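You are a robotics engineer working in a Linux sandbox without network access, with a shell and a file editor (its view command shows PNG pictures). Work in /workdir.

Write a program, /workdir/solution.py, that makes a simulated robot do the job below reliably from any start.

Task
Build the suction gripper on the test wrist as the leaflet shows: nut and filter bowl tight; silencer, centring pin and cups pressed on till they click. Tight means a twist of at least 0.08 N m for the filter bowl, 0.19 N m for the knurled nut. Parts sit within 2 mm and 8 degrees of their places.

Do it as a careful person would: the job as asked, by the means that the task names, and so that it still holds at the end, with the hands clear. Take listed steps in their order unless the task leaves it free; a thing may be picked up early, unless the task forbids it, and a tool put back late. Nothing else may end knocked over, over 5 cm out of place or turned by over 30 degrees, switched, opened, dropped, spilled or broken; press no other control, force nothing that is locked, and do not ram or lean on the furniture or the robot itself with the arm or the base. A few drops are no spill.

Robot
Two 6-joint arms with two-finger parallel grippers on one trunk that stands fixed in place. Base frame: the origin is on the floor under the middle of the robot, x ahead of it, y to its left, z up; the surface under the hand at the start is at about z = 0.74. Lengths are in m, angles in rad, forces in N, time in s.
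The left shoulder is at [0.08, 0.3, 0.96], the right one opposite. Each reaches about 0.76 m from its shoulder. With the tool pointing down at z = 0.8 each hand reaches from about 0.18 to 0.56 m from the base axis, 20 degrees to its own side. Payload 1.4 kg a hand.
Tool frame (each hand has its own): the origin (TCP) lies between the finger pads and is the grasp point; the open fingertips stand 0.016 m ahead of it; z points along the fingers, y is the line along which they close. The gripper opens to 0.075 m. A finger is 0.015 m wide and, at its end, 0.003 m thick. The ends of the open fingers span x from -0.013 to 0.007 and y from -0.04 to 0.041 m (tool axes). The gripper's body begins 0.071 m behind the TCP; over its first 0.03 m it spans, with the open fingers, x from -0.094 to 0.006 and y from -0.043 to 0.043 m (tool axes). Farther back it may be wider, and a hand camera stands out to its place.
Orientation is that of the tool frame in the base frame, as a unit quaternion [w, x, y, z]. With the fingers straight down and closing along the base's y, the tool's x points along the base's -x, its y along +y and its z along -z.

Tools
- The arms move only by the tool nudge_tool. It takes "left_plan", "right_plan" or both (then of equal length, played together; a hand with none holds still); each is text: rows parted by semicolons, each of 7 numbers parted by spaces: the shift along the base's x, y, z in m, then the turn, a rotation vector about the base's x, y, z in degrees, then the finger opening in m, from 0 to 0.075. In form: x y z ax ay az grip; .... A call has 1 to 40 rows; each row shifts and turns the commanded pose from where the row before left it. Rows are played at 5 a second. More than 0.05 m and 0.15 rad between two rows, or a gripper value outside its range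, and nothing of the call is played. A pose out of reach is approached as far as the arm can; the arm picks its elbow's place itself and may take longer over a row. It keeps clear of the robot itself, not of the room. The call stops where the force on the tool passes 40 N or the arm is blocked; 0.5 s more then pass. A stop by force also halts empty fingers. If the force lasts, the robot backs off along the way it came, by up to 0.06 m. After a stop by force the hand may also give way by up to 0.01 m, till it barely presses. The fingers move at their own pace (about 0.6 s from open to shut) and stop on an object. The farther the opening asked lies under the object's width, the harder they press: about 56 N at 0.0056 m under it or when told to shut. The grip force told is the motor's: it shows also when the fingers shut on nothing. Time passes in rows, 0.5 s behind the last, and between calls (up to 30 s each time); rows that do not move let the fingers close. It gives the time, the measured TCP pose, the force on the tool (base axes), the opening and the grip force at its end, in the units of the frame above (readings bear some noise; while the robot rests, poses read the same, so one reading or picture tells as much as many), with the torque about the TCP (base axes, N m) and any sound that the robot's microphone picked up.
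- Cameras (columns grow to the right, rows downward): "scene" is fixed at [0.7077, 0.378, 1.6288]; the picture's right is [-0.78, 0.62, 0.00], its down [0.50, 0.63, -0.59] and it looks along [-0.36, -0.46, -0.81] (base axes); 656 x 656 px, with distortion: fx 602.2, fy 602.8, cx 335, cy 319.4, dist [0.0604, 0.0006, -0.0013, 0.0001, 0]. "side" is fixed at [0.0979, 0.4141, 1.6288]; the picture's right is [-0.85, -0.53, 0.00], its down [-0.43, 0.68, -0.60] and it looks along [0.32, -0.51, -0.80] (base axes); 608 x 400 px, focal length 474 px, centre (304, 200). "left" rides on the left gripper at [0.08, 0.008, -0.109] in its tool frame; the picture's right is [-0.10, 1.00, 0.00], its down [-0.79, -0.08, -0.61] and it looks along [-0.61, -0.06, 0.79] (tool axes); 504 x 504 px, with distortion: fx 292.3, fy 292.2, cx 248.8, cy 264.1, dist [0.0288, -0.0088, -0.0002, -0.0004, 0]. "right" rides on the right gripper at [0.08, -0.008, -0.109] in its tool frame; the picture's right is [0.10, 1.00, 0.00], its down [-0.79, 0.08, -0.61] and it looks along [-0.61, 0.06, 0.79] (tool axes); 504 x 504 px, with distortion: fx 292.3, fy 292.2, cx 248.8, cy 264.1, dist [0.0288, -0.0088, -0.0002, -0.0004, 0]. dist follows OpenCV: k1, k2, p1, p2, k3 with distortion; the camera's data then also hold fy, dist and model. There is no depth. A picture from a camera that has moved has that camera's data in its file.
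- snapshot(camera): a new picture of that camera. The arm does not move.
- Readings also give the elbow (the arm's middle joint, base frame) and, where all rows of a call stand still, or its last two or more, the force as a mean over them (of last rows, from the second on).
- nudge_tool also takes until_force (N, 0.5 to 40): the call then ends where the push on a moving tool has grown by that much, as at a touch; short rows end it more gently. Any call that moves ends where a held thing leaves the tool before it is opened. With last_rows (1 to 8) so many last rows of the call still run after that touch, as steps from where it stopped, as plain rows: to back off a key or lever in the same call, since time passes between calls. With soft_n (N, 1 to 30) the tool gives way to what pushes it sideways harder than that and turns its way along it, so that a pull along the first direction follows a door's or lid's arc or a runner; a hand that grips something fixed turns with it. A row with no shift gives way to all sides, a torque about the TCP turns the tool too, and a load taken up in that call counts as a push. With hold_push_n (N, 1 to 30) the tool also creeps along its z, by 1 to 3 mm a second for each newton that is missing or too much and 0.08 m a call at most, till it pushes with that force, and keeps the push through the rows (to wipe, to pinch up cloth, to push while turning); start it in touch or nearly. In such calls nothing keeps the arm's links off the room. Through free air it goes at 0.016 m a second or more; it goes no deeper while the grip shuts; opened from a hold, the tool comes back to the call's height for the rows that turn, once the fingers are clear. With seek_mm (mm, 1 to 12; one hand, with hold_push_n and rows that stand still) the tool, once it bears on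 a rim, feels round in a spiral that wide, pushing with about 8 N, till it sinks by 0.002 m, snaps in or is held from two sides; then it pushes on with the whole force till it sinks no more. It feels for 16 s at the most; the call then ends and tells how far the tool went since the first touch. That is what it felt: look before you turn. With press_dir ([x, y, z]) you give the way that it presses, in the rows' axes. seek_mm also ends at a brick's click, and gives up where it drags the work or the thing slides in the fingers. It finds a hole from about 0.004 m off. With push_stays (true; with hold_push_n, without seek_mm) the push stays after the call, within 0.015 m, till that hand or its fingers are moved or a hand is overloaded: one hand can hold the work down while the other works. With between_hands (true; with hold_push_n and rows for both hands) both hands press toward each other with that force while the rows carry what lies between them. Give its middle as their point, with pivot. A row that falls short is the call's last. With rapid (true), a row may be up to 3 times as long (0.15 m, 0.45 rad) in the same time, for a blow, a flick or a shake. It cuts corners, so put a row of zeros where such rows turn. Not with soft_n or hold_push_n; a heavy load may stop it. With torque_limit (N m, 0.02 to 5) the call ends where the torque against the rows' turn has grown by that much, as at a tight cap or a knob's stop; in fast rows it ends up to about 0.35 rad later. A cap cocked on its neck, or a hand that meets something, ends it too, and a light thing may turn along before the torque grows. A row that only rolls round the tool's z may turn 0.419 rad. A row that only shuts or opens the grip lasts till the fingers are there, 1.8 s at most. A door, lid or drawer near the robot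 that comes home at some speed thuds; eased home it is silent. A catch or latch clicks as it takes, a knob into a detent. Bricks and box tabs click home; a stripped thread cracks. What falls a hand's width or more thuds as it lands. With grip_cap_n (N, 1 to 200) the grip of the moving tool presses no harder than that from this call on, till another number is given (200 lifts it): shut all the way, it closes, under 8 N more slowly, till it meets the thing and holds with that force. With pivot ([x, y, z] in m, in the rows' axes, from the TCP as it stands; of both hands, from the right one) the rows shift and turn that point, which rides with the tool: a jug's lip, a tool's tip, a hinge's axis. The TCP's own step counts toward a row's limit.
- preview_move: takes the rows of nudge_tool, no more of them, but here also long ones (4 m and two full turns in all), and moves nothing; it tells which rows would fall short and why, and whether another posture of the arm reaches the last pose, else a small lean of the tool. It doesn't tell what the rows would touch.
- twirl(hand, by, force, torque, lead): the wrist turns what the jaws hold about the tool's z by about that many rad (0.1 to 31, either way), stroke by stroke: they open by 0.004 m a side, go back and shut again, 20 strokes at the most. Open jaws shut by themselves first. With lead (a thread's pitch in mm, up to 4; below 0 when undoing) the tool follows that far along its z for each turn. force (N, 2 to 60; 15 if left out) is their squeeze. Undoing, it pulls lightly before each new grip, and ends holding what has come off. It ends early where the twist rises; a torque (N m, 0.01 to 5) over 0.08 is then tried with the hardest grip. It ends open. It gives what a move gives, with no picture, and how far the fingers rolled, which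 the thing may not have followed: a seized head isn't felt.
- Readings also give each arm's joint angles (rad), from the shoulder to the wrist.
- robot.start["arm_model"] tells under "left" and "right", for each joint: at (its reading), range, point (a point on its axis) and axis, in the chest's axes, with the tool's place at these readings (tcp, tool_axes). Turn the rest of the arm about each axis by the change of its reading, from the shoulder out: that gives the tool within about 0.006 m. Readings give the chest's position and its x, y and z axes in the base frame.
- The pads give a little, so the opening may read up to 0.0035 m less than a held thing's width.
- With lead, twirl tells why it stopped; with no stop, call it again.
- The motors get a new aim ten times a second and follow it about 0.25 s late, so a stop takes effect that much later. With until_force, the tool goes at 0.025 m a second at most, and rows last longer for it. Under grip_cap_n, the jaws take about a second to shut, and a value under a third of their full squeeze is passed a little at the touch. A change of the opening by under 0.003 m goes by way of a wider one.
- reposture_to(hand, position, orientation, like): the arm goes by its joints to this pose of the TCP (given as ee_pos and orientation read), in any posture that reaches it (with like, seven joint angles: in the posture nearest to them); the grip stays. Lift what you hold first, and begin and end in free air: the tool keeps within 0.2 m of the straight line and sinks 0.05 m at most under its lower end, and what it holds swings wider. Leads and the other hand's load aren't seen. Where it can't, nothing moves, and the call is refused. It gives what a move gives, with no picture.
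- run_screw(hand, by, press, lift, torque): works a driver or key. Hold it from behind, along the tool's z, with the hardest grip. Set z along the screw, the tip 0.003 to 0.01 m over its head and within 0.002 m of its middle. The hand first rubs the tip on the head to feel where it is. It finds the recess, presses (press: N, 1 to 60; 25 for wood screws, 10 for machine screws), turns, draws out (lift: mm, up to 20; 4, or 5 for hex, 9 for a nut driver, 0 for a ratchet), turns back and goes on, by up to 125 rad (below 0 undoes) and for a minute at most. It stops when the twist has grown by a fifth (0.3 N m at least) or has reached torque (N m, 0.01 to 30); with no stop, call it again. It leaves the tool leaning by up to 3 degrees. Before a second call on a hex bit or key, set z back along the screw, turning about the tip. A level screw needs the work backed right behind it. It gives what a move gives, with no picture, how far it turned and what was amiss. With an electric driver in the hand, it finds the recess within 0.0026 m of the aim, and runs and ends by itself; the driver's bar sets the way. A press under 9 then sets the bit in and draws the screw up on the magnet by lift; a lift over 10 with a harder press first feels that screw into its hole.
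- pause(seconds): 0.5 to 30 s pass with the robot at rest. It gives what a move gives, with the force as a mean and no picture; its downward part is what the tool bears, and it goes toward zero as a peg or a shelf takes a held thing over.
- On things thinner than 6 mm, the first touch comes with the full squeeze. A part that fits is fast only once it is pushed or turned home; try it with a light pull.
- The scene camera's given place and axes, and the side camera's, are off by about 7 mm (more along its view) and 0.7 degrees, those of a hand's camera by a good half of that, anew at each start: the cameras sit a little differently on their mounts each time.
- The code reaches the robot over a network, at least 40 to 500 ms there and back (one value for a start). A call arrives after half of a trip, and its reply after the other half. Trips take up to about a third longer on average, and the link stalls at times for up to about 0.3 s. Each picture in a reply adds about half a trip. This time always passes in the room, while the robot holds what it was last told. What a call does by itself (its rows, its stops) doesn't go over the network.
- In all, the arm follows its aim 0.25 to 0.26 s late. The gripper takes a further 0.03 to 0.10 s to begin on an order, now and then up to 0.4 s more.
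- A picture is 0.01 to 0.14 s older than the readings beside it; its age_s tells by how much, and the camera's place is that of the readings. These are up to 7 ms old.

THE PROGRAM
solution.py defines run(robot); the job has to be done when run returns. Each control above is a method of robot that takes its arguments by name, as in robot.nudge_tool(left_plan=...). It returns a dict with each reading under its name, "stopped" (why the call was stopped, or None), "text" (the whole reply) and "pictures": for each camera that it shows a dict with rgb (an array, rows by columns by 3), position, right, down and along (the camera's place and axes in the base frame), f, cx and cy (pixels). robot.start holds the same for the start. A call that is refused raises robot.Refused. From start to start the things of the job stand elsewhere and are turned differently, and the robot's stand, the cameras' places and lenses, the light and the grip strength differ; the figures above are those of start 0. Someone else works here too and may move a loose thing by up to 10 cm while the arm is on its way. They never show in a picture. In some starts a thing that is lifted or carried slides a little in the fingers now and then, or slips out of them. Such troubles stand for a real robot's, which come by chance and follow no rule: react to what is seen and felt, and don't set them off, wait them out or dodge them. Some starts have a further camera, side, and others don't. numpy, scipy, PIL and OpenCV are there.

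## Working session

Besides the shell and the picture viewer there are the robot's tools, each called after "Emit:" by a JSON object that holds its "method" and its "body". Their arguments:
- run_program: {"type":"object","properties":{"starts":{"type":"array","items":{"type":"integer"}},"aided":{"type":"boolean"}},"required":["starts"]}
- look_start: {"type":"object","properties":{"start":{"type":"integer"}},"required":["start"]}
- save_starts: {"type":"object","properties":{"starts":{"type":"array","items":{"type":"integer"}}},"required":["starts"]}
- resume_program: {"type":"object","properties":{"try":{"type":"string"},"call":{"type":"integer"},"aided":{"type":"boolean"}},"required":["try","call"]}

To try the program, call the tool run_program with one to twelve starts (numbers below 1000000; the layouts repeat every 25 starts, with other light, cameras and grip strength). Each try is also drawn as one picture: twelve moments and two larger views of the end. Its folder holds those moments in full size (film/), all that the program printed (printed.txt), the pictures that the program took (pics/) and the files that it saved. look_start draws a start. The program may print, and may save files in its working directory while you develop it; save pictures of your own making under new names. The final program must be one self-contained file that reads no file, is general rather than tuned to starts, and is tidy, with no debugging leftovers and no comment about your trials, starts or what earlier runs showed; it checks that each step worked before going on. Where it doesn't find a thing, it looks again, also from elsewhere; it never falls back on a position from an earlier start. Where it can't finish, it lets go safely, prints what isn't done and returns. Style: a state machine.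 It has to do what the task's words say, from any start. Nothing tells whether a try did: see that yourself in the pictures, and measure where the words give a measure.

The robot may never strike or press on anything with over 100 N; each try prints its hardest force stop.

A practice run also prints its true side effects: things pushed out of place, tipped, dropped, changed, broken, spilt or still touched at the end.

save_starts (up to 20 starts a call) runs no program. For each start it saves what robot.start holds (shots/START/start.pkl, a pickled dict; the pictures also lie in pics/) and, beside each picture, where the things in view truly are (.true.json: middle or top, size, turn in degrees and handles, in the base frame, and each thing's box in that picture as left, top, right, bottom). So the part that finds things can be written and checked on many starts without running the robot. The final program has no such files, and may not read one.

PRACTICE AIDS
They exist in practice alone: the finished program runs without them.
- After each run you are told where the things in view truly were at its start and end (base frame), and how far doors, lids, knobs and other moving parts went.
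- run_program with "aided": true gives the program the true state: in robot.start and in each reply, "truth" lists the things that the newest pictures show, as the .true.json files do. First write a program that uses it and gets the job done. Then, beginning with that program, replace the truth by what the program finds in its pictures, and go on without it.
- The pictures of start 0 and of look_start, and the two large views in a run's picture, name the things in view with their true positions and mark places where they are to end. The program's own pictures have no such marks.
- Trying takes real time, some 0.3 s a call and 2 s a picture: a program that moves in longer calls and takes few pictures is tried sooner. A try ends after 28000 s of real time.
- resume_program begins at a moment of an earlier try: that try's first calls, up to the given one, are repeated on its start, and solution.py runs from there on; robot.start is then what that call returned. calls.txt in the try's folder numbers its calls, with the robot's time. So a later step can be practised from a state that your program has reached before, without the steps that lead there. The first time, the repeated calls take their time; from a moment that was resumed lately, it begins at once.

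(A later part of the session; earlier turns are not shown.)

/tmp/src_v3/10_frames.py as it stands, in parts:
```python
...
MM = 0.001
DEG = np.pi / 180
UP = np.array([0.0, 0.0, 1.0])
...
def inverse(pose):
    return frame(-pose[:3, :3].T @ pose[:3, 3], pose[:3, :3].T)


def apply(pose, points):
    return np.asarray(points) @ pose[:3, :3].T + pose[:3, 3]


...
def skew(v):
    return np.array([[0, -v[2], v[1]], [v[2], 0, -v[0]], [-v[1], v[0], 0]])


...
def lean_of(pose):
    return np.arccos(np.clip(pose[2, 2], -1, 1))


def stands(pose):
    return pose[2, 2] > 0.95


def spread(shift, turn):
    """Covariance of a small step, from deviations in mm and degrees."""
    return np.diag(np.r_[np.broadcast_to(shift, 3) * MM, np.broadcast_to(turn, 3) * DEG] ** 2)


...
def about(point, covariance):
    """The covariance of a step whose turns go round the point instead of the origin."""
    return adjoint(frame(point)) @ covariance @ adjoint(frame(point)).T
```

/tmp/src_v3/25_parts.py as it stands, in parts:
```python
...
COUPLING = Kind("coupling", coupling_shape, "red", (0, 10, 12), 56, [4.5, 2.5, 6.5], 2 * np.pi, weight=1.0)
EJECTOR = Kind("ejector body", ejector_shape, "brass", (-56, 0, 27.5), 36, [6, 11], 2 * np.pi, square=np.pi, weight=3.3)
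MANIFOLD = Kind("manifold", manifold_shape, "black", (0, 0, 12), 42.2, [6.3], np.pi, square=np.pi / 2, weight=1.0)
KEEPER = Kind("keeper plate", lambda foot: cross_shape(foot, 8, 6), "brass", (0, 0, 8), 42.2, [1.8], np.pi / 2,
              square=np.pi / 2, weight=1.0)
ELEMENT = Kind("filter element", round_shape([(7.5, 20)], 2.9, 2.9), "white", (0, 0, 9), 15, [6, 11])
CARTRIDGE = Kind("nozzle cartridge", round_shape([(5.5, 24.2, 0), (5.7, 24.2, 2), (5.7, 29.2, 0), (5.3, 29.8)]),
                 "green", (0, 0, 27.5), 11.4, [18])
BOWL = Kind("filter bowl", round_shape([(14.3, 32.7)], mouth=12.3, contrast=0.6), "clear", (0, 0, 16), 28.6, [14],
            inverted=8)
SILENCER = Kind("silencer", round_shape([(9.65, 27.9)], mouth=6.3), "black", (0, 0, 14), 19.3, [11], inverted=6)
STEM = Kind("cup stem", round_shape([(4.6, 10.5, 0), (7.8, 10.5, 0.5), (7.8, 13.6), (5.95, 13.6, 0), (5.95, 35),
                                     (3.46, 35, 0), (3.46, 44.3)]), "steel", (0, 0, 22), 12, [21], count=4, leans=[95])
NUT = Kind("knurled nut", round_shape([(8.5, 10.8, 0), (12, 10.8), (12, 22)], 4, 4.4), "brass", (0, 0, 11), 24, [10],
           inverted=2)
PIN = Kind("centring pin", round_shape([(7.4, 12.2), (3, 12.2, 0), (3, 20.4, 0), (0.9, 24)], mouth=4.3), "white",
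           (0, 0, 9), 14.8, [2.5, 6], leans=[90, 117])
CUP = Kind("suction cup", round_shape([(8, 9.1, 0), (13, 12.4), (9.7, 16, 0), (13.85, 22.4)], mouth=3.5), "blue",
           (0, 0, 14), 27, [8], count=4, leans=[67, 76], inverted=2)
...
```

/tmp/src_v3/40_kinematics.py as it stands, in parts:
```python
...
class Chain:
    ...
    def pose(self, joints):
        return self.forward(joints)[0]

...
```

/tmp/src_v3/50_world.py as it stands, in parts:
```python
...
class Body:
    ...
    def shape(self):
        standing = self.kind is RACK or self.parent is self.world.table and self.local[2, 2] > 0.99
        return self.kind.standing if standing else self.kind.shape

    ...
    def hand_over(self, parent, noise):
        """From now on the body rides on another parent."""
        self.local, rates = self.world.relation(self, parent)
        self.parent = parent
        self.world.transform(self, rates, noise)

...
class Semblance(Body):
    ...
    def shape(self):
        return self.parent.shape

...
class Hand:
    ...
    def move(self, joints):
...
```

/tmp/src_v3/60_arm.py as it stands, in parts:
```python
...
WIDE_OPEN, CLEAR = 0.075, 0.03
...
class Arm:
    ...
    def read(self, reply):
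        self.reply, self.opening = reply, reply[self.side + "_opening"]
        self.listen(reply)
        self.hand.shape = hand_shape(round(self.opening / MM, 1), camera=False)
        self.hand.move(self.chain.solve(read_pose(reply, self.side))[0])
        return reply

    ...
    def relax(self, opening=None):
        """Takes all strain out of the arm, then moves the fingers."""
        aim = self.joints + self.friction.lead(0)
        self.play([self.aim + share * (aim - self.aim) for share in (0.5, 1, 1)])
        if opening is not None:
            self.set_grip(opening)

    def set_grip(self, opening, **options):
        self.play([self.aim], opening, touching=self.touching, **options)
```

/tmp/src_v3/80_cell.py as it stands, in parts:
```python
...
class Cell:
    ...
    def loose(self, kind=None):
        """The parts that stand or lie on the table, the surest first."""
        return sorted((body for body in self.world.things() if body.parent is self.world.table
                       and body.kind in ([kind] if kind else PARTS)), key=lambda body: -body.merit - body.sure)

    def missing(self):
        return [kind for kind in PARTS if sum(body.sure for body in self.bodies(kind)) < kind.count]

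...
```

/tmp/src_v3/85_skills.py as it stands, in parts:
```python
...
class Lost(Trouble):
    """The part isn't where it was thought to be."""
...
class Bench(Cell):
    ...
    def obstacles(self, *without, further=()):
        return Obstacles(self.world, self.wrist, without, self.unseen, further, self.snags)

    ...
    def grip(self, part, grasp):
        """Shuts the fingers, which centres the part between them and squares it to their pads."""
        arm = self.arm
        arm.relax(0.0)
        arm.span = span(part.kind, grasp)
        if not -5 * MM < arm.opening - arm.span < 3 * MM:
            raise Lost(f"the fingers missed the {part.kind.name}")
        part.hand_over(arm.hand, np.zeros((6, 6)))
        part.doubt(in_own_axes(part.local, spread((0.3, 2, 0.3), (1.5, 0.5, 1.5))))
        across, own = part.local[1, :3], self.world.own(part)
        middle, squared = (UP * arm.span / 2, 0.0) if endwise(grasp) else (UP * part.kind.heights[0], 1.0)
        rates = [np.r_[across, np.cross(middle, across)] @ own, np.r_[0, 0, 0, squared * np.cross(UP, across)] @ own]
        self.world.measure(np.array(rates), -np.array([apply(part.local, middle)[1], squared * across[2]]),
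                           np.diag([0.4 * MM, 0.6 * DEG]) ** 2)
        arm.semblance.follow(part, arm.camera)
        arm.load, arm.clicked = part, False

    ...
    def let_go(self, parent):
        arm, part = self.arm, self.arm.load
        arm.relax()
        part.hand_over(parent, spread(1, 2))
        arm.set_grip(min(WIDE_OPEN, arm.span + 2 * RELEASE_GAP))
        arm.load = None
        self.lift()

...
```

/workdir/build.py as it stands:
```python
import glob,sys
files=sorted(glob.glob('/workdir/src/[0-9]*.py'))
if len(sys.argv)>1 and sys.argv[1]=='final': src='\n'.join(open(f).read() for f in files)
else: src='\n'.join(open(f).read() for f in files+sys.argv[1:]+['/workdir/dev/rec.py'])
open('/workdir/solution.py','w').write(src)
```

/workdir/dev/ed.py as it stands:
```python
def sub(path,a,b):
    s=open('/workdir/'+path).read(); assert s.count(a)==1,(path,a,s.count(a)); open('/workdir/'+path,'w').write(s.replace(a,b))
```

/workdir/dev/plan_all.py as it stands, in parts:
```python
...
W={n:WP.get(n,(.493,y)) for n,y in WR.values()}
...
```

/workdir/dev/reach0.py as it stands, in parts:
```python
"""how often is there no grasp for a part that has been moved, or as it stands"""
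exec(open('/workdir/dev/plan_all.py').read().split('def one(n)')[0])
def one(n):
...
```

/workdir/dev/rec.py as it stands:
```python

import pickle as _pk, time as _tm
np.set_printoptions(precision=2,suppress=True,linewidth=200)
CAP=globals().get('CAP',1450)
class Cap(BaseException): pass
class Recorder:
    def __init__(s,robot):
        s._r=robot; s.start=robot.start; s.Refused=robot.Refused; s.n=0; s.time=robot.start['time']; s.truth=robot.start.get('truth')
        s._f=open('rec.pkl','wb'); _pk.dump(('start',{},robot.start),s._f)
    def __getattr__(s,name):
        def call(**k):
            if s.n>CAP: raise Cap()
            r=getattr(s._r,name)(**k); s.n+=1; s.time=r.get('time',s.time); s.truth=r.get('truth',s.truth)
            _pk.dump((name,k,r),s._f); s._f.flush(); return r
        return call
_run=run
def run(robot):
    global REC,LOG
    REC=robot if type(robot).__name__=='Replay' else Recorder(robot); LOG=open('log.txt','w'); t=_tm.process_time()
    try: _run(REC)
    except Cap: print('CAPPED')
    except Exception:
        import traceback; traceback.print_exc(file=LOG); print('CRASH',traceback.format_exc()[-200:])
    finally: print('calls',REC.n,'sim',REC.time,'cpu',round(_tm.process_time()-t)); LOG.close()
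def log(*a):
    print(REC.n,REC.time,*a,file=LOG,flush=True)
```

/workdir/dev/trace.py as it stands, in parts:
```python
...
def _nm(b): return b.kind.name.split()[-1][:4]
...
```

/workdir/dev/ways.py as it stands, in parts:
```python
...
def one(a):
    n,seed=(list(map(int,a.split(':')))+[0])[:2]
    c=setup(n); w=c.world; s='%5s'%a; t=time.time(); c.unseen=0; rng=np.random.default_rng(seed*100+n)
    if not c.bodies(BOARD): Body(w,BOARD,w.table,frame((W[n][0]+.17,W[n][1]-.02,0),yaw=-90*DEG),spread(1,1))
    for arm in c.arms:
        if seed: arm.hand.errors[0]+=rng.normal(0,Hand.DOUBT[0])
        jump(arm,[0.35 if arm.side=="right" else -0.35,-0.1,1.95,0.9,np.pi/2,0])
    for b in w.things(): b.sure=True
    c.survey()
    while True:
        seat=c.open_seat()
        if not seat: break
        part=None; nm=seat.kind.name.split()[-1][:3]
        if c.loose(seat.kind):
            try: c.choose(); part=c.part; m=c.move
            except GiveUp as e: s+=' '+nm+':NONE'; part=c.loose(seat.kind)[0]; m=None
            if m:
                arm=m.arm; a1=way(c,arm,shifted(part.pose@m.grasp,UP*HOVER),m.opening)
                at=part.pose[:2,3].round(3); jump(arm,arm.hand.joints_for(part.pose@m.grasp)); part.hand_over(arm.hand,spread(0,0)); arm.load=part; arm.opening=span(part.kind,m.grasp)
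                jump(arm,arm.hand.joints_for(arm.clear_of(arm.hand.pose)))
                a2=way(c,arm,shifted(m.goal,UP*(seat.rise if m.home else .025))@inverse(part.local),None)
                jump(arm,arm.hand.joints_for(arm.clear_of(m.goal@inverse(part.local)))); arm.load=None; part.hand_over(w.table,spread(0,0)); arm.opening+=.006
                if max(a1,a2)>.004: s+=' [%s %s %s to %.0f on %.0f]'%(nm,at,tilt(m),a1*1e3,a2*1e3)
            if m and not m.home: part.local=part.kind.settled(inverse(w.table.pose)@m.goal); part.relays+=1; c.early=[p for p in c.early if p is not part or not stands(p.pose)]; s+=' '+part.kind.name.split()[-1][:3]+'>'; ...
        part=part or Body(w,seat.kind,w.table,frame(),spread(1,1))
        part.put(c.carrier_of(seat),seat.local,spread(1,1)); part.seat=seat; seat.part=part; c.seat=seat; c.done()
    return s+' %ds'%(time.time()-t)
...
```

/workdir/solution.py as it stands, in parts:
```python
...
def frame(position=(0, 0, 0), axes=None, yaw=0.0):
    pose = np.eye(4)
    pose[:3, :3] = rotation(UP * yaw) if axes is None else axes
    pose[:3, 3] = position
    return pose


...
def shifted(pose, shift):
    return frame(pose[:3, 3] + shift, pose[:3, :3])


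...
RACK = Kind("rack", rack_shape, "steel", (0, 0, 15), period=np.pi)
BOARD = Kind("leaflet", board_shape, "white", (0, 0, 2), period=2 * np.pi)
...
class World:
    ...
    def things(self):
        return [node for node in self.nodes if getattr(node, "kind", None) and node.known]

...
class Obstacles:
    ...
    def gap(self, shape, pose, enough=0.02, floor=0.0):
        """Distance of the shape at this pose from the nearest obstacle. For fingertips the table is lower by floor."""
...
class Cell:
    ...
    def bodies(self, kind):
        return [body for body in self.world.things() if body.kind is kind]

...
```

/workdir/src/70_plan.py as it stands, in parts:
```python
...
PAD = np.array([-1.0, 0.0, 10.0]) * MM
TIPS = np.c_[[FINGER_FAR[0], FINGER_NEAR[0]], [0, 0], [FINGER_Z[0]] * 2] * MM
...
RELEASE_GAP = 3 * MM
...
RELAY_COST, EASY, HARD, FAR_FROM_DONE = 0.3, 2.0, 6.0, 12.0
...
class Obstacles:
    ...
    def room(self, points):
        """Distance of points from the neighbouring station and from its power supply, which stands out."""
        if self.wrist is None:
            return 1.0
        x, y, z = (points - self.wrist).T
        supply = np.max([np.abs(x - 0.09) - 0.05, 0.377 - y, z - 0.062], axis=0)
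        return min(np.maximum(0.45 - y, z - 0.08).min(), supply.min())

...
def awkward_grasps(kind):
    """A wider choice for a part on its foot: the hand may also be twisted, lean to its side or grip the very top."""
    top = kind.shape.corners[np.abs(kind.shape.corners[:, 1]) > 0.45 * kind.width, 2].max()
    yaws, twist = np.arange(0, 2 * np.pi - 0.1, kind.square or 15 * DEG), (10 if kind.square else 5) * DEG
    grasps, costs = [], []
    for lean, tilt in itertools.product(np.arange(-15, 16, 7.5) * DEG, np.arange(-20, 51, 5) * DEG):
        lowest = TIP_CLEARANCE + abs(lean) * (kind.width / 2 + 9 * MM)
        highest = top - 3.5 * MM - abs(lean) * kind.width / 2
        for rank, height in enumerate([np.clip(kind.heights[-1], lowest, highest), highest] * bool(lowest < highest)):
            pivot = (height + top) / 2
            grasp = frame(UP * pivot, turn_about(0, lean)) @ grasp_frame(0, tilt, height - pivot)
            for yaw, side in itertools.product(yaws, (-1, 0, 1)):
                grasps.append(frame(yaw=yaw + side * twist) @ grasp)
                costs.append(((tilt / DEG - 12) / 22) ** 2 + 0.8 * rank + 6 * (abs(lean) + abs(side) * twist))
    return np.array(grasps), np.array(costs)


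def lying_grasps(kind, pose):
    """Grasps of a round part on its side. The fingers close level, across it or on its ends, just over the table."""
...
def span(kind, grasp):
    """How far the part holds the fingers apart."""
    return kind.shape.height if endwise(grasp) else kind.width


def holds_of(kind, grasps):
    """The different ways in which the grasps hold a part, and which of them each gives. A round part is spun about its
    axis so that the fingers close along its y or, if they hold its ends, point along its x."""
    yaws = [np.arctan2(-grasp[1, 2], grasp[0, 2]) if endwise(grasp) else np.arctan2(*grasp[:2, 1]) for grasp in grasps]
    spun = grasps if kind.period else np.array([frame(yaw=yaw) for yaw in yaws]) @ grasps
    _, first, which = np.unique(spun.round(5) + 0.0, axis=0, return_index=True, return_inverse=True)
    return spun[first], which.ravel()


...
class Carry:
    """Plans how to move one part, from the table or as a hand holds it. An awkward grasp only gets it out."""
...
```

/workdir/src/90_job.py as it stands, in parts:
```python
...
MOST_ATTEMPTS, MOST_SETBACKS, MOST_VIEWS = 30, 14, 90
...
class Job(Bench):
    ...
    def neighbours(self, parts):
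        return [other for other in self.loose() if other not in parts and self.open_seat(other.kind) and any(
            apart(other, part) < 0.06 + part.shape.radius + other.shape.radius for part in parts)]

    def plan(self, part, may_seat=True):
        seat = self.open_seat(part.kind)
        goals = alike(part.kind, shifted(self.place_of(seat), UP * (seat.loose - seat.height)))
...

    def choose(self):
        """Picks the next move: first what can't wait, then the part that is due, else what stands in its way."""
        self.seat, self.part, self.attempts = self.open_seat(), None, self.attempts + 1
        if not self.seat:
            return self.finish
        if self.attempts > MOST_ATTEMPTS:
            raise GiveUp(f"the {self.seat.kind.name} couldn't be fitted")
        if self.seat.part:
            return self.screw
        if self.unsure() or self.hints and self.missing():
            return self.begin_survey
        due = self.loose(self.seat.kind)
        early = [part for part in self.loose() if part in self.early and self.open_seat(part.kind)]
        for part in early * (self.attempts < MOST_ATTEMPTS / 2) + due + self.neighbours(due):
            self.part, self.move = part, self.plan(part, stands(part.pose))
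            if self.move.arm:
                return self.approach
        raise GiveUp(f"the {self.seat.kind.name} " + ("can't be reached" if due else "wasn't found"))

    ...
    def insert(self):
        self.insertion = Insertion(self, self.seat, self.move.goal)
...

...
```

View /workdir/v/box.png

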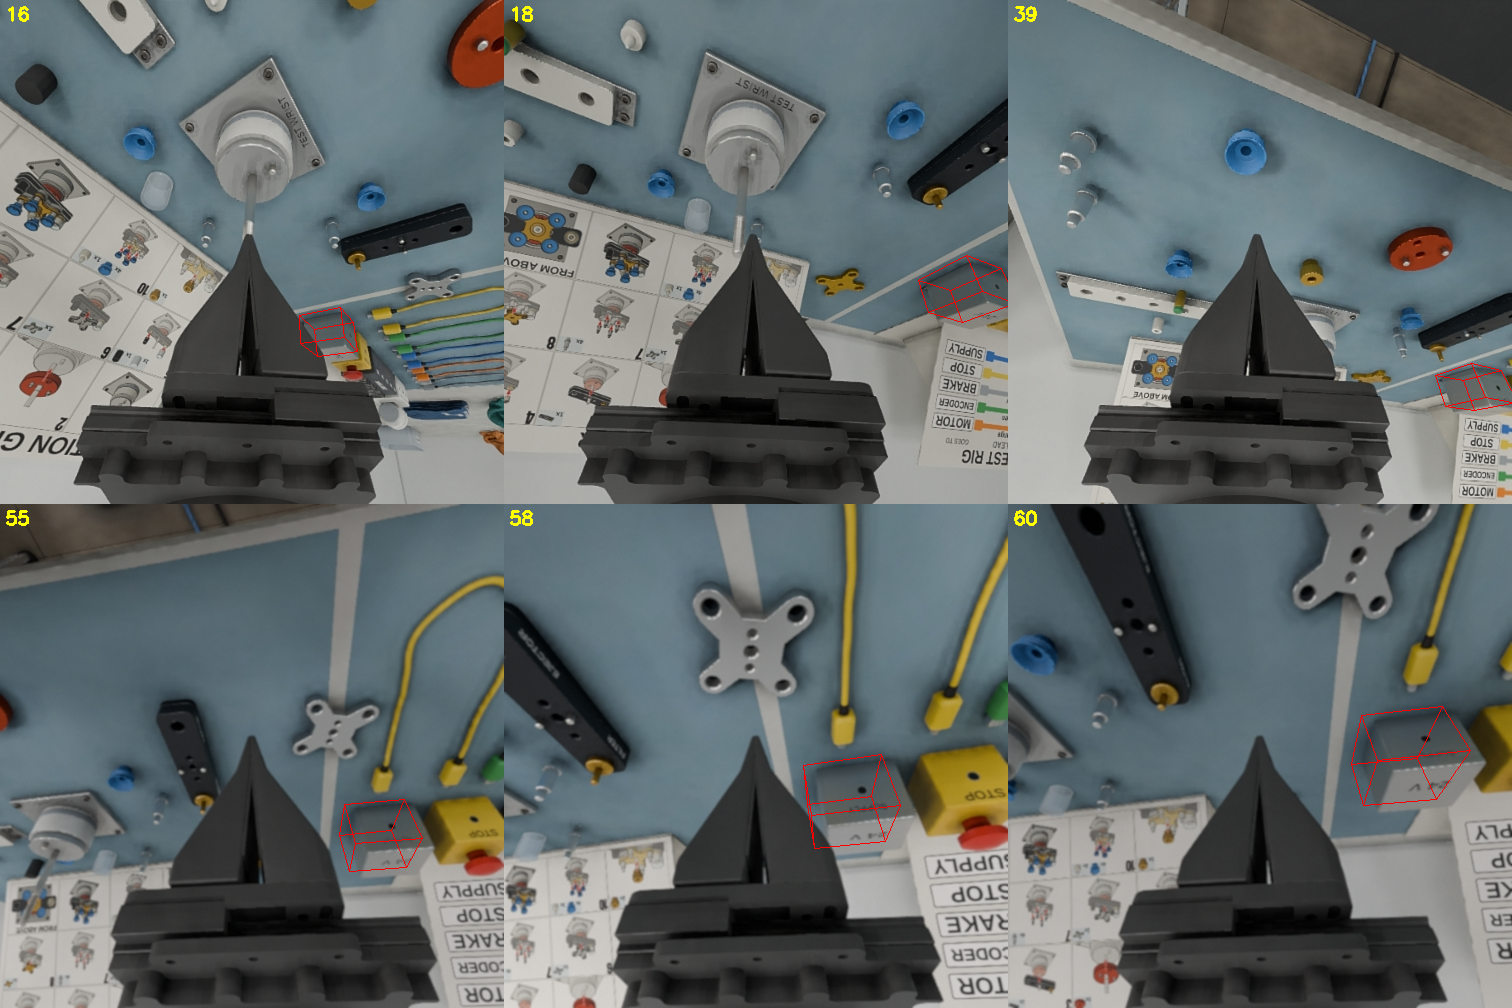

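```bash
cd /workdir; export OMP_NUM_THREADS=1 OPENBLAS_NUM_THREADS=1; cat > /tmp/e2.py <<'E'
import sys; sys.path.insert(0,'/workdir/dev')
from ed import sub
sub('src/70_plan.py','np.abs(x - 0.09) - 0.05, 0.377 - y, z - 0.062','np.abs(x - 0.09) - 0.042, 0.392 - y, z - 0.066')
sub('src/70_plan.py','''    return np.array(grasps), np.array(costs)


def lying_grasps''','''    return np.array(grasps), np.array(costs) + HARD


def lying_grasps''')
sub('src/70_plan.py','''def holds_of(kind, grasps):''','''def skew(kind, grasp):
    """The angle by which the pads meet the part's sides askew."""
    x, y, z = np.abs(grasp[:3, 1])
    return np.arccos(min(1, max(x, y, z) if kind.square else max(np.hypot(x, y), z)))


def holds_of(kind, grasps):''')
sub('src/90_job.py','''        """Picks the next move: first what can't wait, then the part that is due, else what stands in its way."""''',
'''        """Picks the next move: first what can't wait, then the part that is due, else what stands in its way, and as a
        last resort any of them by an awkward grasp."""''')
sub('src/90_job.py','''        for part in early * (self.attempts < MOST_ATTEMPTS / 2) + due + self.neighbours(due):
            self.part, self.move = part, self.plan(part, stands(part.pose))
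            if self.move.arm:
''','''        parts = early * (self.attempts < MOST_ATTEMPTS / 2) + due + self.neighbours(due)
        for last_resort, part in itertools.product((False, True), parts):
            self.part, self.move = part, self.plan(part, stands(part.pose))
            doubtful = self.move.awkward or part not in due and part.relays
            if self.move.arm and (last_resort or part in early or not doubtful):
''')
sub('src/85_skills.py','''        """Shuts the fingers, which centres the part between them and squares it to their pads."""
        arm = self.arm
        arm.relax(0.0)
        arm.span = span(part.kind, grasp)
        if not -5 * MM < arm.opening - arm.span < 3 * MM:
            raise Lost(f"the fingers missed the {part.kind.name}")
        part.hand_over(arm.hand, np.zeros((6, 6)))
''','''        """Shuts the fingers, which centres the part between them and, unless it is far askew, squares it to them."""
        arm, askew = self.arm, skew(part.kind, grasp)
        arm.relax(0.0)
        arm.span = span(part.kind, grasp)
        if not -5 * MM < arm.opening - arm.span < (3 + 20 * askew) * MM:
            raise Lost(f"the fingers missed the {part.kind.name}")
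        part.hand_over(arm.hand, about(apply(grasp, PAD), spread(4 * askew, 0.7 * askew / DEG)))
''')
sub('src/85_skills.py','''np.diag([0.4 * MM, 0.6 * DEG]) ** 2)''','''np.diag([(0.4 + 6 * askew) * MM, 0.6 * DEG + 0.7 * askew]) ** 2)''')
sub('src/85_skills.py','''arm.set_grip(min(WIDE_OPEN, arm.span + 2 * RELEASE_GAP))''','''arm.set_grip(min(WIDE_OPEN, max(arm.span, arm.opening) + 2 * RELEASE_GAP))''')
E
python /tmp/e2.py; grep -n "let_go\|\.grip(" src/*.py; cat src/87_screw.py; cat dev/trace.py | head -70
```

```text
src/85_skills.py:115:        self.grip(part, grasp)
src/85_skills.py:147:    def let_go(self, parent):
src/85_skills.py:176:        self.let_go(table)
src/90_job.py:180:        self.let_go(self.wrist)
src/90_job.py:252:                self.let_go(self.world.table)
# ---------------------------------------------------------------- screwing

TURN_GAP = 6 * MM
TURN_STEP = 10 * DEG
RUNNING_TWIST, LEAD_TWIST, SPARE_TWIST, WRIST_FRICTION = 0.25, 0.3, 0.14, 0.08


class Screwing:
    """Turns a part that sits on its thread, stroke by stroke. The hand goes round the part's own axis."""

    def __init__(self, bench, seat):
        self.bench, self.seat, self.part = bench, seat, seat.part
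        self.opening = self.part.kind.width + 2 * TURN_GAP
        self.arm, self.grasp, self.sweep, self.entry = self.longest_stroke(bench.arms)

    @property
    def left(self):
        """The thread's length that is still to go."""
        return self.part.local[2, 3] - self.seat.local[2, 3]

    @property
    def angle(self):
        """How far the hand stands clockwise from the start of its stroke."""
        return wrap(-yaw_of(self.arm.hand.pose @ inverse(self.grasp)) - self.sweep / 2) + self.sweep / 2

    @property
    def twist(self):
        """The torque with which the part resists."""
        return self.arm.reply[self.arm.side + "_wrist_torque"][2]

    def tool(self, angle):
        return frame(self.part.pose[:3, 3], yaw=-angle) @ self.grasp

    def longest_stroke(self, arms):
        """The arm and the first grasp with which the hand gets the farthest round the part, that angle, and the one at
        which the hand has the most room to come and go."""
        kind, obstacles, best = self.part.kind, self.bench.obstacles(self.part), (0,)
        top, yaws = frame(self.part.pose[:3, 3]), np.arange(17, -18, -1) * TURN_STEP
        bottom = shifted(top, -UP * self.left)
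        for arm, tilt in itertools.product(arms, np.arange(0, 46, 5) * DEG):
            grasps = np.array([grasp_frame(yaw, tilt, kind.heights[0]) for yaw in yaws])
            free = np.minimum(arm.hand.solve(top @ grasps)[1], arm.hand.solve(bottom @ grasps)[1]) > JOINT_ROOM + 0.03
            if free.sum() - 5 * tilt <= best[0]:
                continue
            free[free] = [cramp(obstacles, kind, bottom, grasp, TURN_GAP) < 1.2 for grasp in grasps[free]]
            room = arm.hand.solve(np.array([arm.clear_of(pose) for pose in top @ grasps]))[1]
            for run in np.split(np.arange(len(yaws)), np.flatnonzero(np.diff(free)) + 1):
                if free[run[0]] and len(run) > max(3, best[0] + 5 * tilt) and room[run].max() > JOINT_ROOM:
                    entry = np.argmax(np.minimum(room[run], 0.2) - 0.01 * np.abs(yaws[run] - yaws[run].mean()))
                    best = (len(run) - 5 * tilt, arm, grasps[run[0]], (len(run) - 1) * TURN_STEP, entry * TURN_STEP)
        if not best[0]:
            raise Trouble(f"no hand has room to turn the {kind.name}")
        return best[1:]

    def arc(self, angle, pace):
        """Rows of joints that take the hand round to the angle, by about pace a row."""
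        hand, start = self.arm.hand, self.angle
        shares = eased(int(abs(angle - start) / pace) + 2)
        poses = np.array([self.tool(start + share * (angle - start)) for share in shares])
        joints = hand.solve(poses)[0]
        first, last = self.arm.joints - hand.solve(self.tool(start))[0], hand.joints_for(poses[-1]) - joints[-1]
        return list(joints + np.outer((1 - shares) ** 3, first) + np.outer(shares, last))

    def run(self):
        arm = self.arm
        self.bench.use(arm)
        self.bench.travel(arm, arm.clear_of(self.tool(self.entry)), self.opening)
        self.bench.look(arm, self.part)
        arm.follow(arm.line(self.tool(self.entry), 0.006))
        strokes = int(1.5 * (self.seat.loose - self.seat.height) / self.seat.lead * 2 * np.pi / self.sweep) + 3
        tight = any(not self.stroke() and self.tighten() for _ in range(strokes))
        arm.follow(self.arc(self.entry, 9 * DEG))
        self.bench.lift()
        if not tight:
            raise Trouble(f"the {self.part.kind.name} doesn't get tight")

    def stroke(self):
        """Turns the part as far as the hand can; False if it resisted."""
        self.take_hold(0.0)
        self.turn(self.angle + DEG, DEG)
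        limit = RUNNING_TWIST * (1 if self.left < 1.5 * MM + self.seat.lead else 2)
        free = self.turn(self.sweep, 7 * DEG, torque_limit=limit) and self.twist < RUNNING_TWIST
        self.release()
        return free

    def tighten(self):
        """Leads the hand on by growing angles, which the soft wrist turns into a twist. The part is tight if it bears
        enough of that three times running, at the end of its thread."""
        self.take_hold(max(self.sweep / 2 - 0.4, 0))
        twists, borne = [], 0.0
        for growth in np.r_[1, 1, np.arange(1, 3.1, 0.2)]:
            self.turn(self.angle + growth * (self.seat.torque + LEAD_TWIST) / STIFFNESS[5], 0.02)
            twists.append(self.twist - WRIST_FRICTION)
            borne = np.mean(twists[-3:])
            if len(twists) >= 3 and not (0.04 < borne < self.seat.torque + SPARE_TWIST and self.angle < self.sweep):
                break
        self.release()
        return borne > self.seat.torque + SPARE_TWIST / 2 and self.left < SEAT_SLACK

    def take_hold(self, angle):
        arm = self.arm
        arm.follow(self.arc(angle, 9 * DEG))
        self.bench.look(arm, self.part, spread((0.01, 0.01, 1.5), 0.01))
        arm.trim(self.tool(angle), PAD, 1.5 * GRASP_ERRORS, 2)
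        arm.relax(0.0)
        if abs(arm.opening - self.part.kind.width) > 4 * MM:
            raise Trouble(f"the fingers missed the {self.part.kind.name}")

    def release(self):
        self.arm.relax(self.opening)
        self.bench.unsettle()

    def turn(self, angle, pace, **options):
        """Turns on to the angle; False if the twist ended that early."""
        start = self.angle
        try:
            self.arm.follow(self.arc(angle, pace), force=1.5, **options)
        except Stopped:
            return False
        finally:
            advance = max(self.angle - start, 0) / (2 * np.pi) * self.seat.lead
            self.part.local = shifted(self.part.local, -UP * min(advance, max(self.left, 0)))
            self.part.doubt(spread((0, 0, 0.25 * advance / MM), 0))
        return True
import sys as _sys
def mmdeg(v): return np.r_[v[:3]/MM,v[3:]/DEG]
def _nm(b): return b.kind.name.split()[-1][:4]
def overlay(cell,arm,pic,k=2):
    im=cv2.resize(pic.rgb[...,::-1],None,fx=k,fy=k,interpolation=cv2.INTER_CUBIC)
    for b in cell.world.things():
        pose=inverse(arm.camera.pose)@b.pose
        if not pic.shows(apply(pose,b.shape.corners)).any(): continue
        P,T,W=visible_edges(pic,pose,[(b.shape,np.eye(4))],cell.screens(arm,b))
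        for u in pic.project(apply(pose,P[W>0])): cv2.circle(im,tuple(np.round(((u+.5)*k-.5)*8).astype(int)),4,(0,255,0),-1,cv2.LINE_AA,3)
    return im[::-1,::-1]
def _state(arm):
    r=arm.reply; s=arm.side
    return '%s lag %s F %s T %s op %.1f/%d %s %s'%(s[0],((arm.aim-arm.joints)*1000).round().astype(int).tolist(),r[s+'_force'],r[s+'_wrist_torque'],r[s+'_opening']*1000,r[s+'_finger_force'],r['stopped'] or '',[l for l in r['text'].split('\n') if 'hear' in l] or '')
def _truth(part):
    T=[t for t in (REC.truth or []) if t['name']==part.kind.name]
    if not T: return ''
    c=apply(part.pose,part.kind.shape.middle*(0,0,1)); t=min(T,key=lambda t:np.linalg.norm(t['centre']-c))
    return 'true %s %s yaw %s tilt %s err %s'%(t['centre'],t['foot_top_z'],t['yaw'],t['tilt'],((c-t['centre'])*1000).round(1))
def _wrap(cls,name,after):
    f=getattr(cls,name)
    def g(self,*a,**k):
        r=None
        try: r=f(self,*a,**k); return r
        finally: after(self,r,*a,**k)
    setattr(cls,name,g)
_SEEN={}; _VIEWS=open('views.pkl','wb')
def _see(self,r,arm,pic,body,slip=None):
    if r is not None: _SEEN[body]='%s:%s%.2f/%d/%d'%(_nm(body),'+' if r else '-',body.fit.support,body.fit.count,body.fit.surprise)
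_wrap(Cell,'see',_see)
def _look(self,r,arm,part=None,*a,**k):
    import pickle
    log('  look',_SEEN.get(part,'?') if part else '',_SEEN.get(self.wrist,''),'%d/%d'%(sum('+' in v for v in _SEEN.values()),len(_SEEN)),*[v for b,v in _SEEN.items() if ':-' in v and b is not part and b is not self.wrist],_truth(part) if part else ''); _SEEN.clear()
    pickle.dump((REC.n,arm.side,arm.opening,arm.camera.pose,arm.hand.pose,[(b.kind.name,b.pose,b is part) for b in self.world.things()]),_VIEWS); _VIEWS.flush()
_wrap(Cell,'look',_look)
_wrap(Cell,'forget',lambda s,r,b:log('# forget',_nm(b),b.pose[:3,3].round(3).tolist(),b.sure))
def _disc(s,r,arm):
    for b in s.loose():
        if not b.sure and getattr(b,'_t',None) is not b.kind: b._t=b.kind; log('# new',_nm(b),b.pose[:3,3].round(3).tolist(),'tilt %d merit %.2f'%(lean_of(b.pose)/DEG,b.merit),_truth(b)[-38:])
        if b.sure: b._t=None
_wrap(Cell,'discover',_disc)
_wrap(Arm,'play',lambda s,r,aims,*a,**k:log('   ',_sys._getframe(2).f_code.co_name,_sys._getframe(3).f_code.co_name,len(aims),_state(s)))
_wrap(Screwing,'turn',lambda s,r,*a,**k:log('*',_nm(s.part),_sys._getframe(2).f_code.co_name,r,'left %.1f angle %d/%d twist %.2f'%(s.left/MM,s.angle/DEG,s.sweep/DEG,s.twist),'CLICK' if s.arm.clicked else ''))
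_wrap(Insertion,'look',lambda s,r:log('*',_nm(s.part),_sys._getframe(2).f_code.co_name if _sys._getframe(2).f_code.co_name!='past' else _sys._getframe(3).f_code.co_name+'?',r,mmdeg(s.offset).round(1),s.arm.reply[s.arm.side+'_force'],'CLICK' if s.arm.clicked else ''))
def _load(s,r,*a):
    p=s.arm.load; d=mmdeg(base_step(s._held,p.local)) if p and getattr(s,'_held',None) is not None else np.zeros(6)
    if p: s._held=p.local
    if np.abs(d/(1.5,1.5,1.5,3,3,3)).max()>1: log('# slid',_nm(p),d.round(1),r)
_wrap(Bench,'check_load',_load)
_wrap(Bench,'grip',lambda s,r,p,g:setattr(s,'_held',p.local))
def _move(s):
    m=s.move
    return '%s %s cost %.1f %s psi %d'%(_nm(s.part),'home' if m.home else 'aside',m.cost,m.arm.side,np.degrees(np.arctan2(-m.grasp[2,0],-m.grasp[2,2]))) if m and m.arm and s.part else ''
_wrap(Job,'choose',lambda s,r:log('===== choose',r and r.__name__,_move(s),s.part.pose[:3,3].round(3).tolist() if s.part else ''))
_wrap(Job,'carry',lambda s,r:log('===== carry',_move(s)))
_wrap(Job,'check',lambda s,r:log('===== check',r and r.__name__))
_wrap(Insertion,'locate',lambda s,r:log('* locate',r,mmdeg(s.offset).round(1)))
_wrap(Job,'begin_survey',lambda s,r:log('===== survey',[k.name for k in s.missing()]))
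_rec=Job.recover
def _recover(s):
    log('===== TROUBLE',s.trouble)
    if not isinstance(s.trouble,Trouble):
        import traceback; traceback.print_exception(s.trouble,file=LOG); log('===== BUG',repr(s.trouble)); print('BUG',repr(s.trouble)[:80])
    return _rec(s)
Job.recover=_recover
_wrap(Job,'abandon',lambda s,r:log('===== TROUBLE abandon'))
_wrap(Job,'finish',lambda s,r:log('===== finish',sum(x.done for x in s.seats)))
_fw=find_way
def find_way(arm,obstacles,goal,opening):
    r=_fw(arm,obstacles,goal,opening)
```

```bash
cd /workdir; export OMP_NUM_THREADS=1 OPENBLAS_NUM_THREADS=1; cat > dev/awk.py <<'E'
CAP=250
_aw=awkward_grasps; _RNG=np.random.default_rng(0); _HARD=HARD
class Job(Job):
    """experiment: put parts aside by forced awkward grasps"""
    def tr(self,kind,at):
        T=sorted([t for t in REC.truth if t['name']==kind.name],key=lambda t:np.linalg.norm(t['centre'][:2]-at[:2]))[:1]
        return [((np.array(t['centre'])-at)*1000).round().astype(int).tolist()[:2]+['tilt',t['tilt']] for t in T]
    def choose(self):
        global HARD,awkward_grasps
        d=self.__dict__
        rng=d.setdefault('rng',np.random.default_rng(int(abs(self.robot.start['truth'][0]['centre'][0]*1000+self.robot.start['truth'][1]['yaw']))))
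        self.attempts=0; self.early=[]; self.seat=None
        if 'todo' not in d:
            K=[MANIFOLD,KEEPER,COUPLING,EJECTOR,EJECTOR,STEM,STEM,NUT,CUP,CUP,BOWL,SILENCER,PIN,PIN,CARTRIDGE,ELEMENT]
            self.todo=[K[k] for k in rng.permutation(len(K))]; self.cur=None
            self.hard=[p for p in self.loose() if p.sure and Carry(self.arms,self.obstacles(p),p).awkward]
            log('===== RESULT survey',[k.name for k in self.missing()],[p.kind.name for p in self.hard])
        if not (self.cur and self.cur.known and self.tries<3):
            self.tries=self.setbacks=0; self.snags=[]; self.hints=[]
            if self.hard: self.cur=self.hard.pop(); self.wish=None
            else:
                if not self.todo: return None
                ps=[p for p in self.loose(self.todo.pop(0)) if stands(p.pose) and p.sure]
                if not ps: return self.choose
                self.cur=ps[rng.integers(len(ps))]; self.wish=(rng.choice([0,7.5,15,15])*DEG,rng.random()<.5)
        self.tries+=1; part=self.part=self.cur; kind=part.kind
        if self.wish:
            G,C=_aw(kind); lean=np.abs(np.arcsin(G[:,2,1])); h=np.array([apply(g,TIPS)[:,2].min() for g in G]); sk=np.array([skew(kind,g) for g in G])
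            C=C+60*np.abs(lean-self.wish[0])-400*h*(self.wish[1] or not self.wish[0])+30-40*(sk-lean)*(not self.wish[0] or kind is not EJECTOR)
            awkward_grasps=lambda k:(G,C); HARD=-1
        self.move=self.plan(part,False); HARD=_HARD; awkward_grasps=_aw
        if not self.move.arm: log('===== RESULT no plan',kind.name); self.cur=None; return self.choose
        return self.approach
    def pick(self):
        g=self.move.grasp; self.cur=None
        log('===== RESULT',_nm(self.part),'lean %d tilt %d h %.1f skew %d'%(np.arcsin(g[2,1])/DEG,np.arctan2(-g[2,0],-g[2,2])/DEG,apply(g,TIPS)[:,2].min()/MM,skew(self.part.kind,g)/DEG))
        return super().pick()
    def carry(self):
        r=super().carry(); p=self.part
        log('===== RESULT    held op %+.1f fit %.2f skew %d lean %d'%((self.arm.opening-self.arm.span)/MM,p.fit.support,skew(p.kind,inverse(p.local))/DEG,lean_of(p.pose)/DEG),self.tr(p.kind,apply(p.pose,p.shape.middle*UP))); return r
    def relay(self):
        r=super().relay(); log('===== RESULT    put aside',self.tr(self.part.kind,self.part.pose[:3,3]),round(lean_of(self.part.pose)/DEG)); return r
E
python build.py dev/trace.py; timeout 300 python dev/mock.py 19 2>&1 | tail -4; python build.py dev/trace.py dev/awk.py; sed -n 1,60p dev/mock.py | grep -n "truth" ; python - <<'E'
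import re
s=open('/workdir/dev/mock.py').read()
print(s[-700:])
E
```

```text
                            ~~~~^^^^^^^^^^^^^
TypeError: skew() missing 1 required positional argument: 'grasp'

calls 0 sim 0.0 cpu 0
6:def truth(s):
14:        s.start=pickle.load(open(f'/workdir/shots/{n}/start.pkl','rb')); s.start['truth']=truth(n); s.t=0; s.w=0
layout(self.robot)[1]); self.place(S.BOARD,S.frame((.68,self.wrist.pose[1,3],0),yaw=-np.pi/2),1)
            for k in S.PARTS:
                for i in range(k.count-len(self.bodies(k))): self.place(k,S.frame((.3,self.wrist.pose[1,3]-.25-.06*i,0)),1)
    S.Cell.discover_fixtures=fx
    _grip=S.Bench.grip
    def grip(self,part,g): self.robot._r.w=S.span(part.kind,g)-.001; _grip(self,part,g)
    S.Bench.grip=grip
    S.SEAT_SLACK=1
    S.Screwing.stroke=(lambda f:lambda s:f(s) and s.left>0)(S.Screwing.stroke); S.Screwing.tighten=(lambda f:lambda s:f(s) or True)(S.Screwing.tighten)
    os.makedirs('/tmp/mock',exist_ok=True); os.chdir('/tmp/mock')
    for n in sys.argv[1:]: S.run(Mock(int(n)))
```

```bash
cd /workdir; export OMP_NUM_THREADS=1 OPENBLAS_NUM_THREADS=1; grep -n "slant" src/*.py; sed -i 's/def skew(kind, grasp)/def slant(kind, grasp)/' src/70_plan.py; sed -i 's/skew(part.kind, grasp)/slant(part.kind, grasp)/' src/85_skills.py; sed -i 's/\bskew(/slant(/g' dev/awk.py; python build.py dev/trace.py; (timeout 300 python dev/mock.py 19 2>&1 | tail -4) ; python build.py dev/trace.py dev/awk.py; timeout 300 python dev/mock.py 2 2>&1 | tail -4; grep -E "RESULT|BUG" /tmp/mock/log.txt | cut -c1-150 | head -30
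```

```text
The suction gripper is built.
calls 787 sim 1165.6 cpu 17
CAPPED
calls 251 sim 290.0 cpu 15
22 21.2 ===== RESULT survey [] []
24 24.3 ===== RESULT mani lean 0 tilt 10 h 8.5 skew 10
32 32.2 ===== RESULT    held op -1.0 fit 0.60 skew 10 lean 0 [[-1, 1, 'tilt', 0]]
42 44.2 ===== RESULT    put aside [[-84, 87, 'tilt', 0]] 0
47 51.1 ===== RESULT pin lean -14 tilt 10 h 6.1 skew 14
55 59.0 ===== RESULT    held op -1.0 fit 0.60 skew 7 lean 7 [[0, 0, 'tilt', 0]]
65 69.6 ===== RESULT    put aside [[-41, -78, 'tilt', 0]] 0
67 72.9 ===== RESULT cup lean 0 tilt 10 h 18.9 skew 0
75 80.8 ===== RESULT    held op -1.0 fit 0.60 skew 0 lean 0 [[-41, -32, 'tilt', 0]]
85 94.4 ===== RESULT    put aside [[198, -186, 'tilt', 0]] 0
87 97.5 ===== RESULT bowl lean 0 tilt 10 h 29.2 skew 0
95 105.4 ===== RESULT    held op -1.0 fit 0.60 skew 0 lean 0 [[0, 0, 'tilt', 0]]
105 117.6 ===== RESULT    put aside [[-36, 252, 'tilt', 0]] 0
110 124.5 ===== RESULT nut lean 7 tilt 14 h 17.0 skew 7
118 132.4 ===== RESULT    held op -1.0 fit 0.60 skew 3 lean 3 [[-1, 0, 'tilt', 0]]
128 143.6 ===== RESULT    put aside [[187, 33, 'tilt', 0]] 0
133 150.7 ===== RESULT sile lean -7 tilt 10 h 11.1 skew 7
141 158.6 ===== RESULT    held op -1.0 fit 0.60 skew 3 lean 3 [[0, 1, 'tilt', 0]]
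151 168.4 ===== RESULT    put aside [[-9, -11, 'tilt', 0]] 0
153 170.5 ===== RESULT elem lean -7 tilt 10 h 15.5 skew 7
161 178.4 ===== RESULT    held op -1.0 fit 0.60 skew 3 lean 3 [[0, 1, 'tilt', 0]]
171 188.8 ===== RESULT    put aside [[-57, -70, 'tilt', 0]] 0
173 192.5 ===== RESULT coup lean 0 tilt 14 h 6.5 skew 0
181 200.4 ===== RESULT    held op -1.0 fit 0.60 skew 0 lean 0 [[-2, -2, 'tilt', 0]]
191 212.0 ===== RESULT    put aside [[-5, -29, 'tilt', 0]] 0
193 216.9 ===== RESULT cup lean -7 tilt 14 h 17.2 skew 7
201 224.6 ===== RESULT    held op -1.0 fit 0.60 skew 3 lean 3 [[0, 1, 'tilt', 0]]
211 238.8 ===== RESULT    put aside [[298, -146, 'tilt', 0]] 0
213 244.1 ===== RESULT pin lean 14 tilt 10 h 6.1 skew 15
221 252.0 ===== RESULT    held op -1.0 fit 0.60 skew 7 lean 7 [[-41, -78, 'tilt', 0]]
```

```bash
cd /workdir; export OMP_NUM_THREADS=1 OPENBLAS_NUM_THREADS=1; python - <<'E'
s=open('dev/ways.py').read()
s=s.replace("    for b in w.things(): b.sure=True\n","""    if seed:
        r=c.bodies(RACK)[0]; r.local=r.local@frame((*rng.normal((0,.003),.002,2),0)); r=c.bodies(BOARD)[0]; r.local=r.local@frame((*rng.normal(0,.003,2),0))
        for b in c.loose(): b.local=shifted(b.local,np.r_[rng.normal(0,.001,2),0])
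    moved=set(rng.choice(18,3)) if seed>1 else set()
    for b in w.things(): b.sure=True
""")
s=s.replace("            if m:\n                arm=m.arm;","""            if m and c.seats.index(seat) in moved and stands(part.pose):
                moved.discard(c.seats.index(seat)); p0=part.local
                for _ in range(50):
                    an=rng.uniform(0,7); part.local=shifted(p0,rng.uniform(.04,.1)*np.array([np.cos(an),np.sin(an),0])); ob=c.obstacles(part); ob.table-=.1
                    if ob.gap(part.shape,part.pose)>.008 and part.pose[0,3]>.25: break
                continue
            if m and m.awkward: s+=' AWK'
            if m:
                arm=m.arm;""")
s=s.replace("s+=' '+nm+':NONE'; part=c.loose(seat.kind)[0]; m=None","part=c.loose(seat.kind)[0]; s+=' '+nm+':NONE%s'%(part.pose[:2,3]-W[n]).round(3); m=None").replace("max(a1,a2)>.004","max(a1,a2)>.008")
open('dev/ways2.py','w').write(s)
E
rm -rf /tmp/w2; mkdir /tmp/w2; nohup python dev/ways2.py $(for s in 1 2 3 4; do for n in $(seq 0 24); do echo $n:$s; done; done) > /tmp/w2/out.txt 2>&1 &
sleep 20; cat /tmp/w2/out.txt; head -c 300 solution.py; tail -5 solution.py | cut -c1-100
```

```text
  0:1 cup> bod> 8s
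  1:1 ste> ste> cou> 17s
  2:1 bod> cou> pla> [cup [ 0.582 -0.27 ] r20 to 8 on 10] 10s
"""Builds the suction gripper on the test wrist, in the leaflet's order.

Models of the parts are fitted to the hand cameras' pictures. One filter takes in all fits, and so learns where the
things are and how far each arm lies off its readings. The state machine at the end of the file does the job.
    except Exception:
        import traceback; traceback.print_exc(file=LOG); print('CRASH',traceback.format_exc()[-200:]
    finally: print('calls',REC.n,'sim',REC.time,'cpu',round(_tm.process_time()-t)); LOG.close()
def log(*a):
    print(REC.n,REC.time,*a,file=LOG,flush=True)
```

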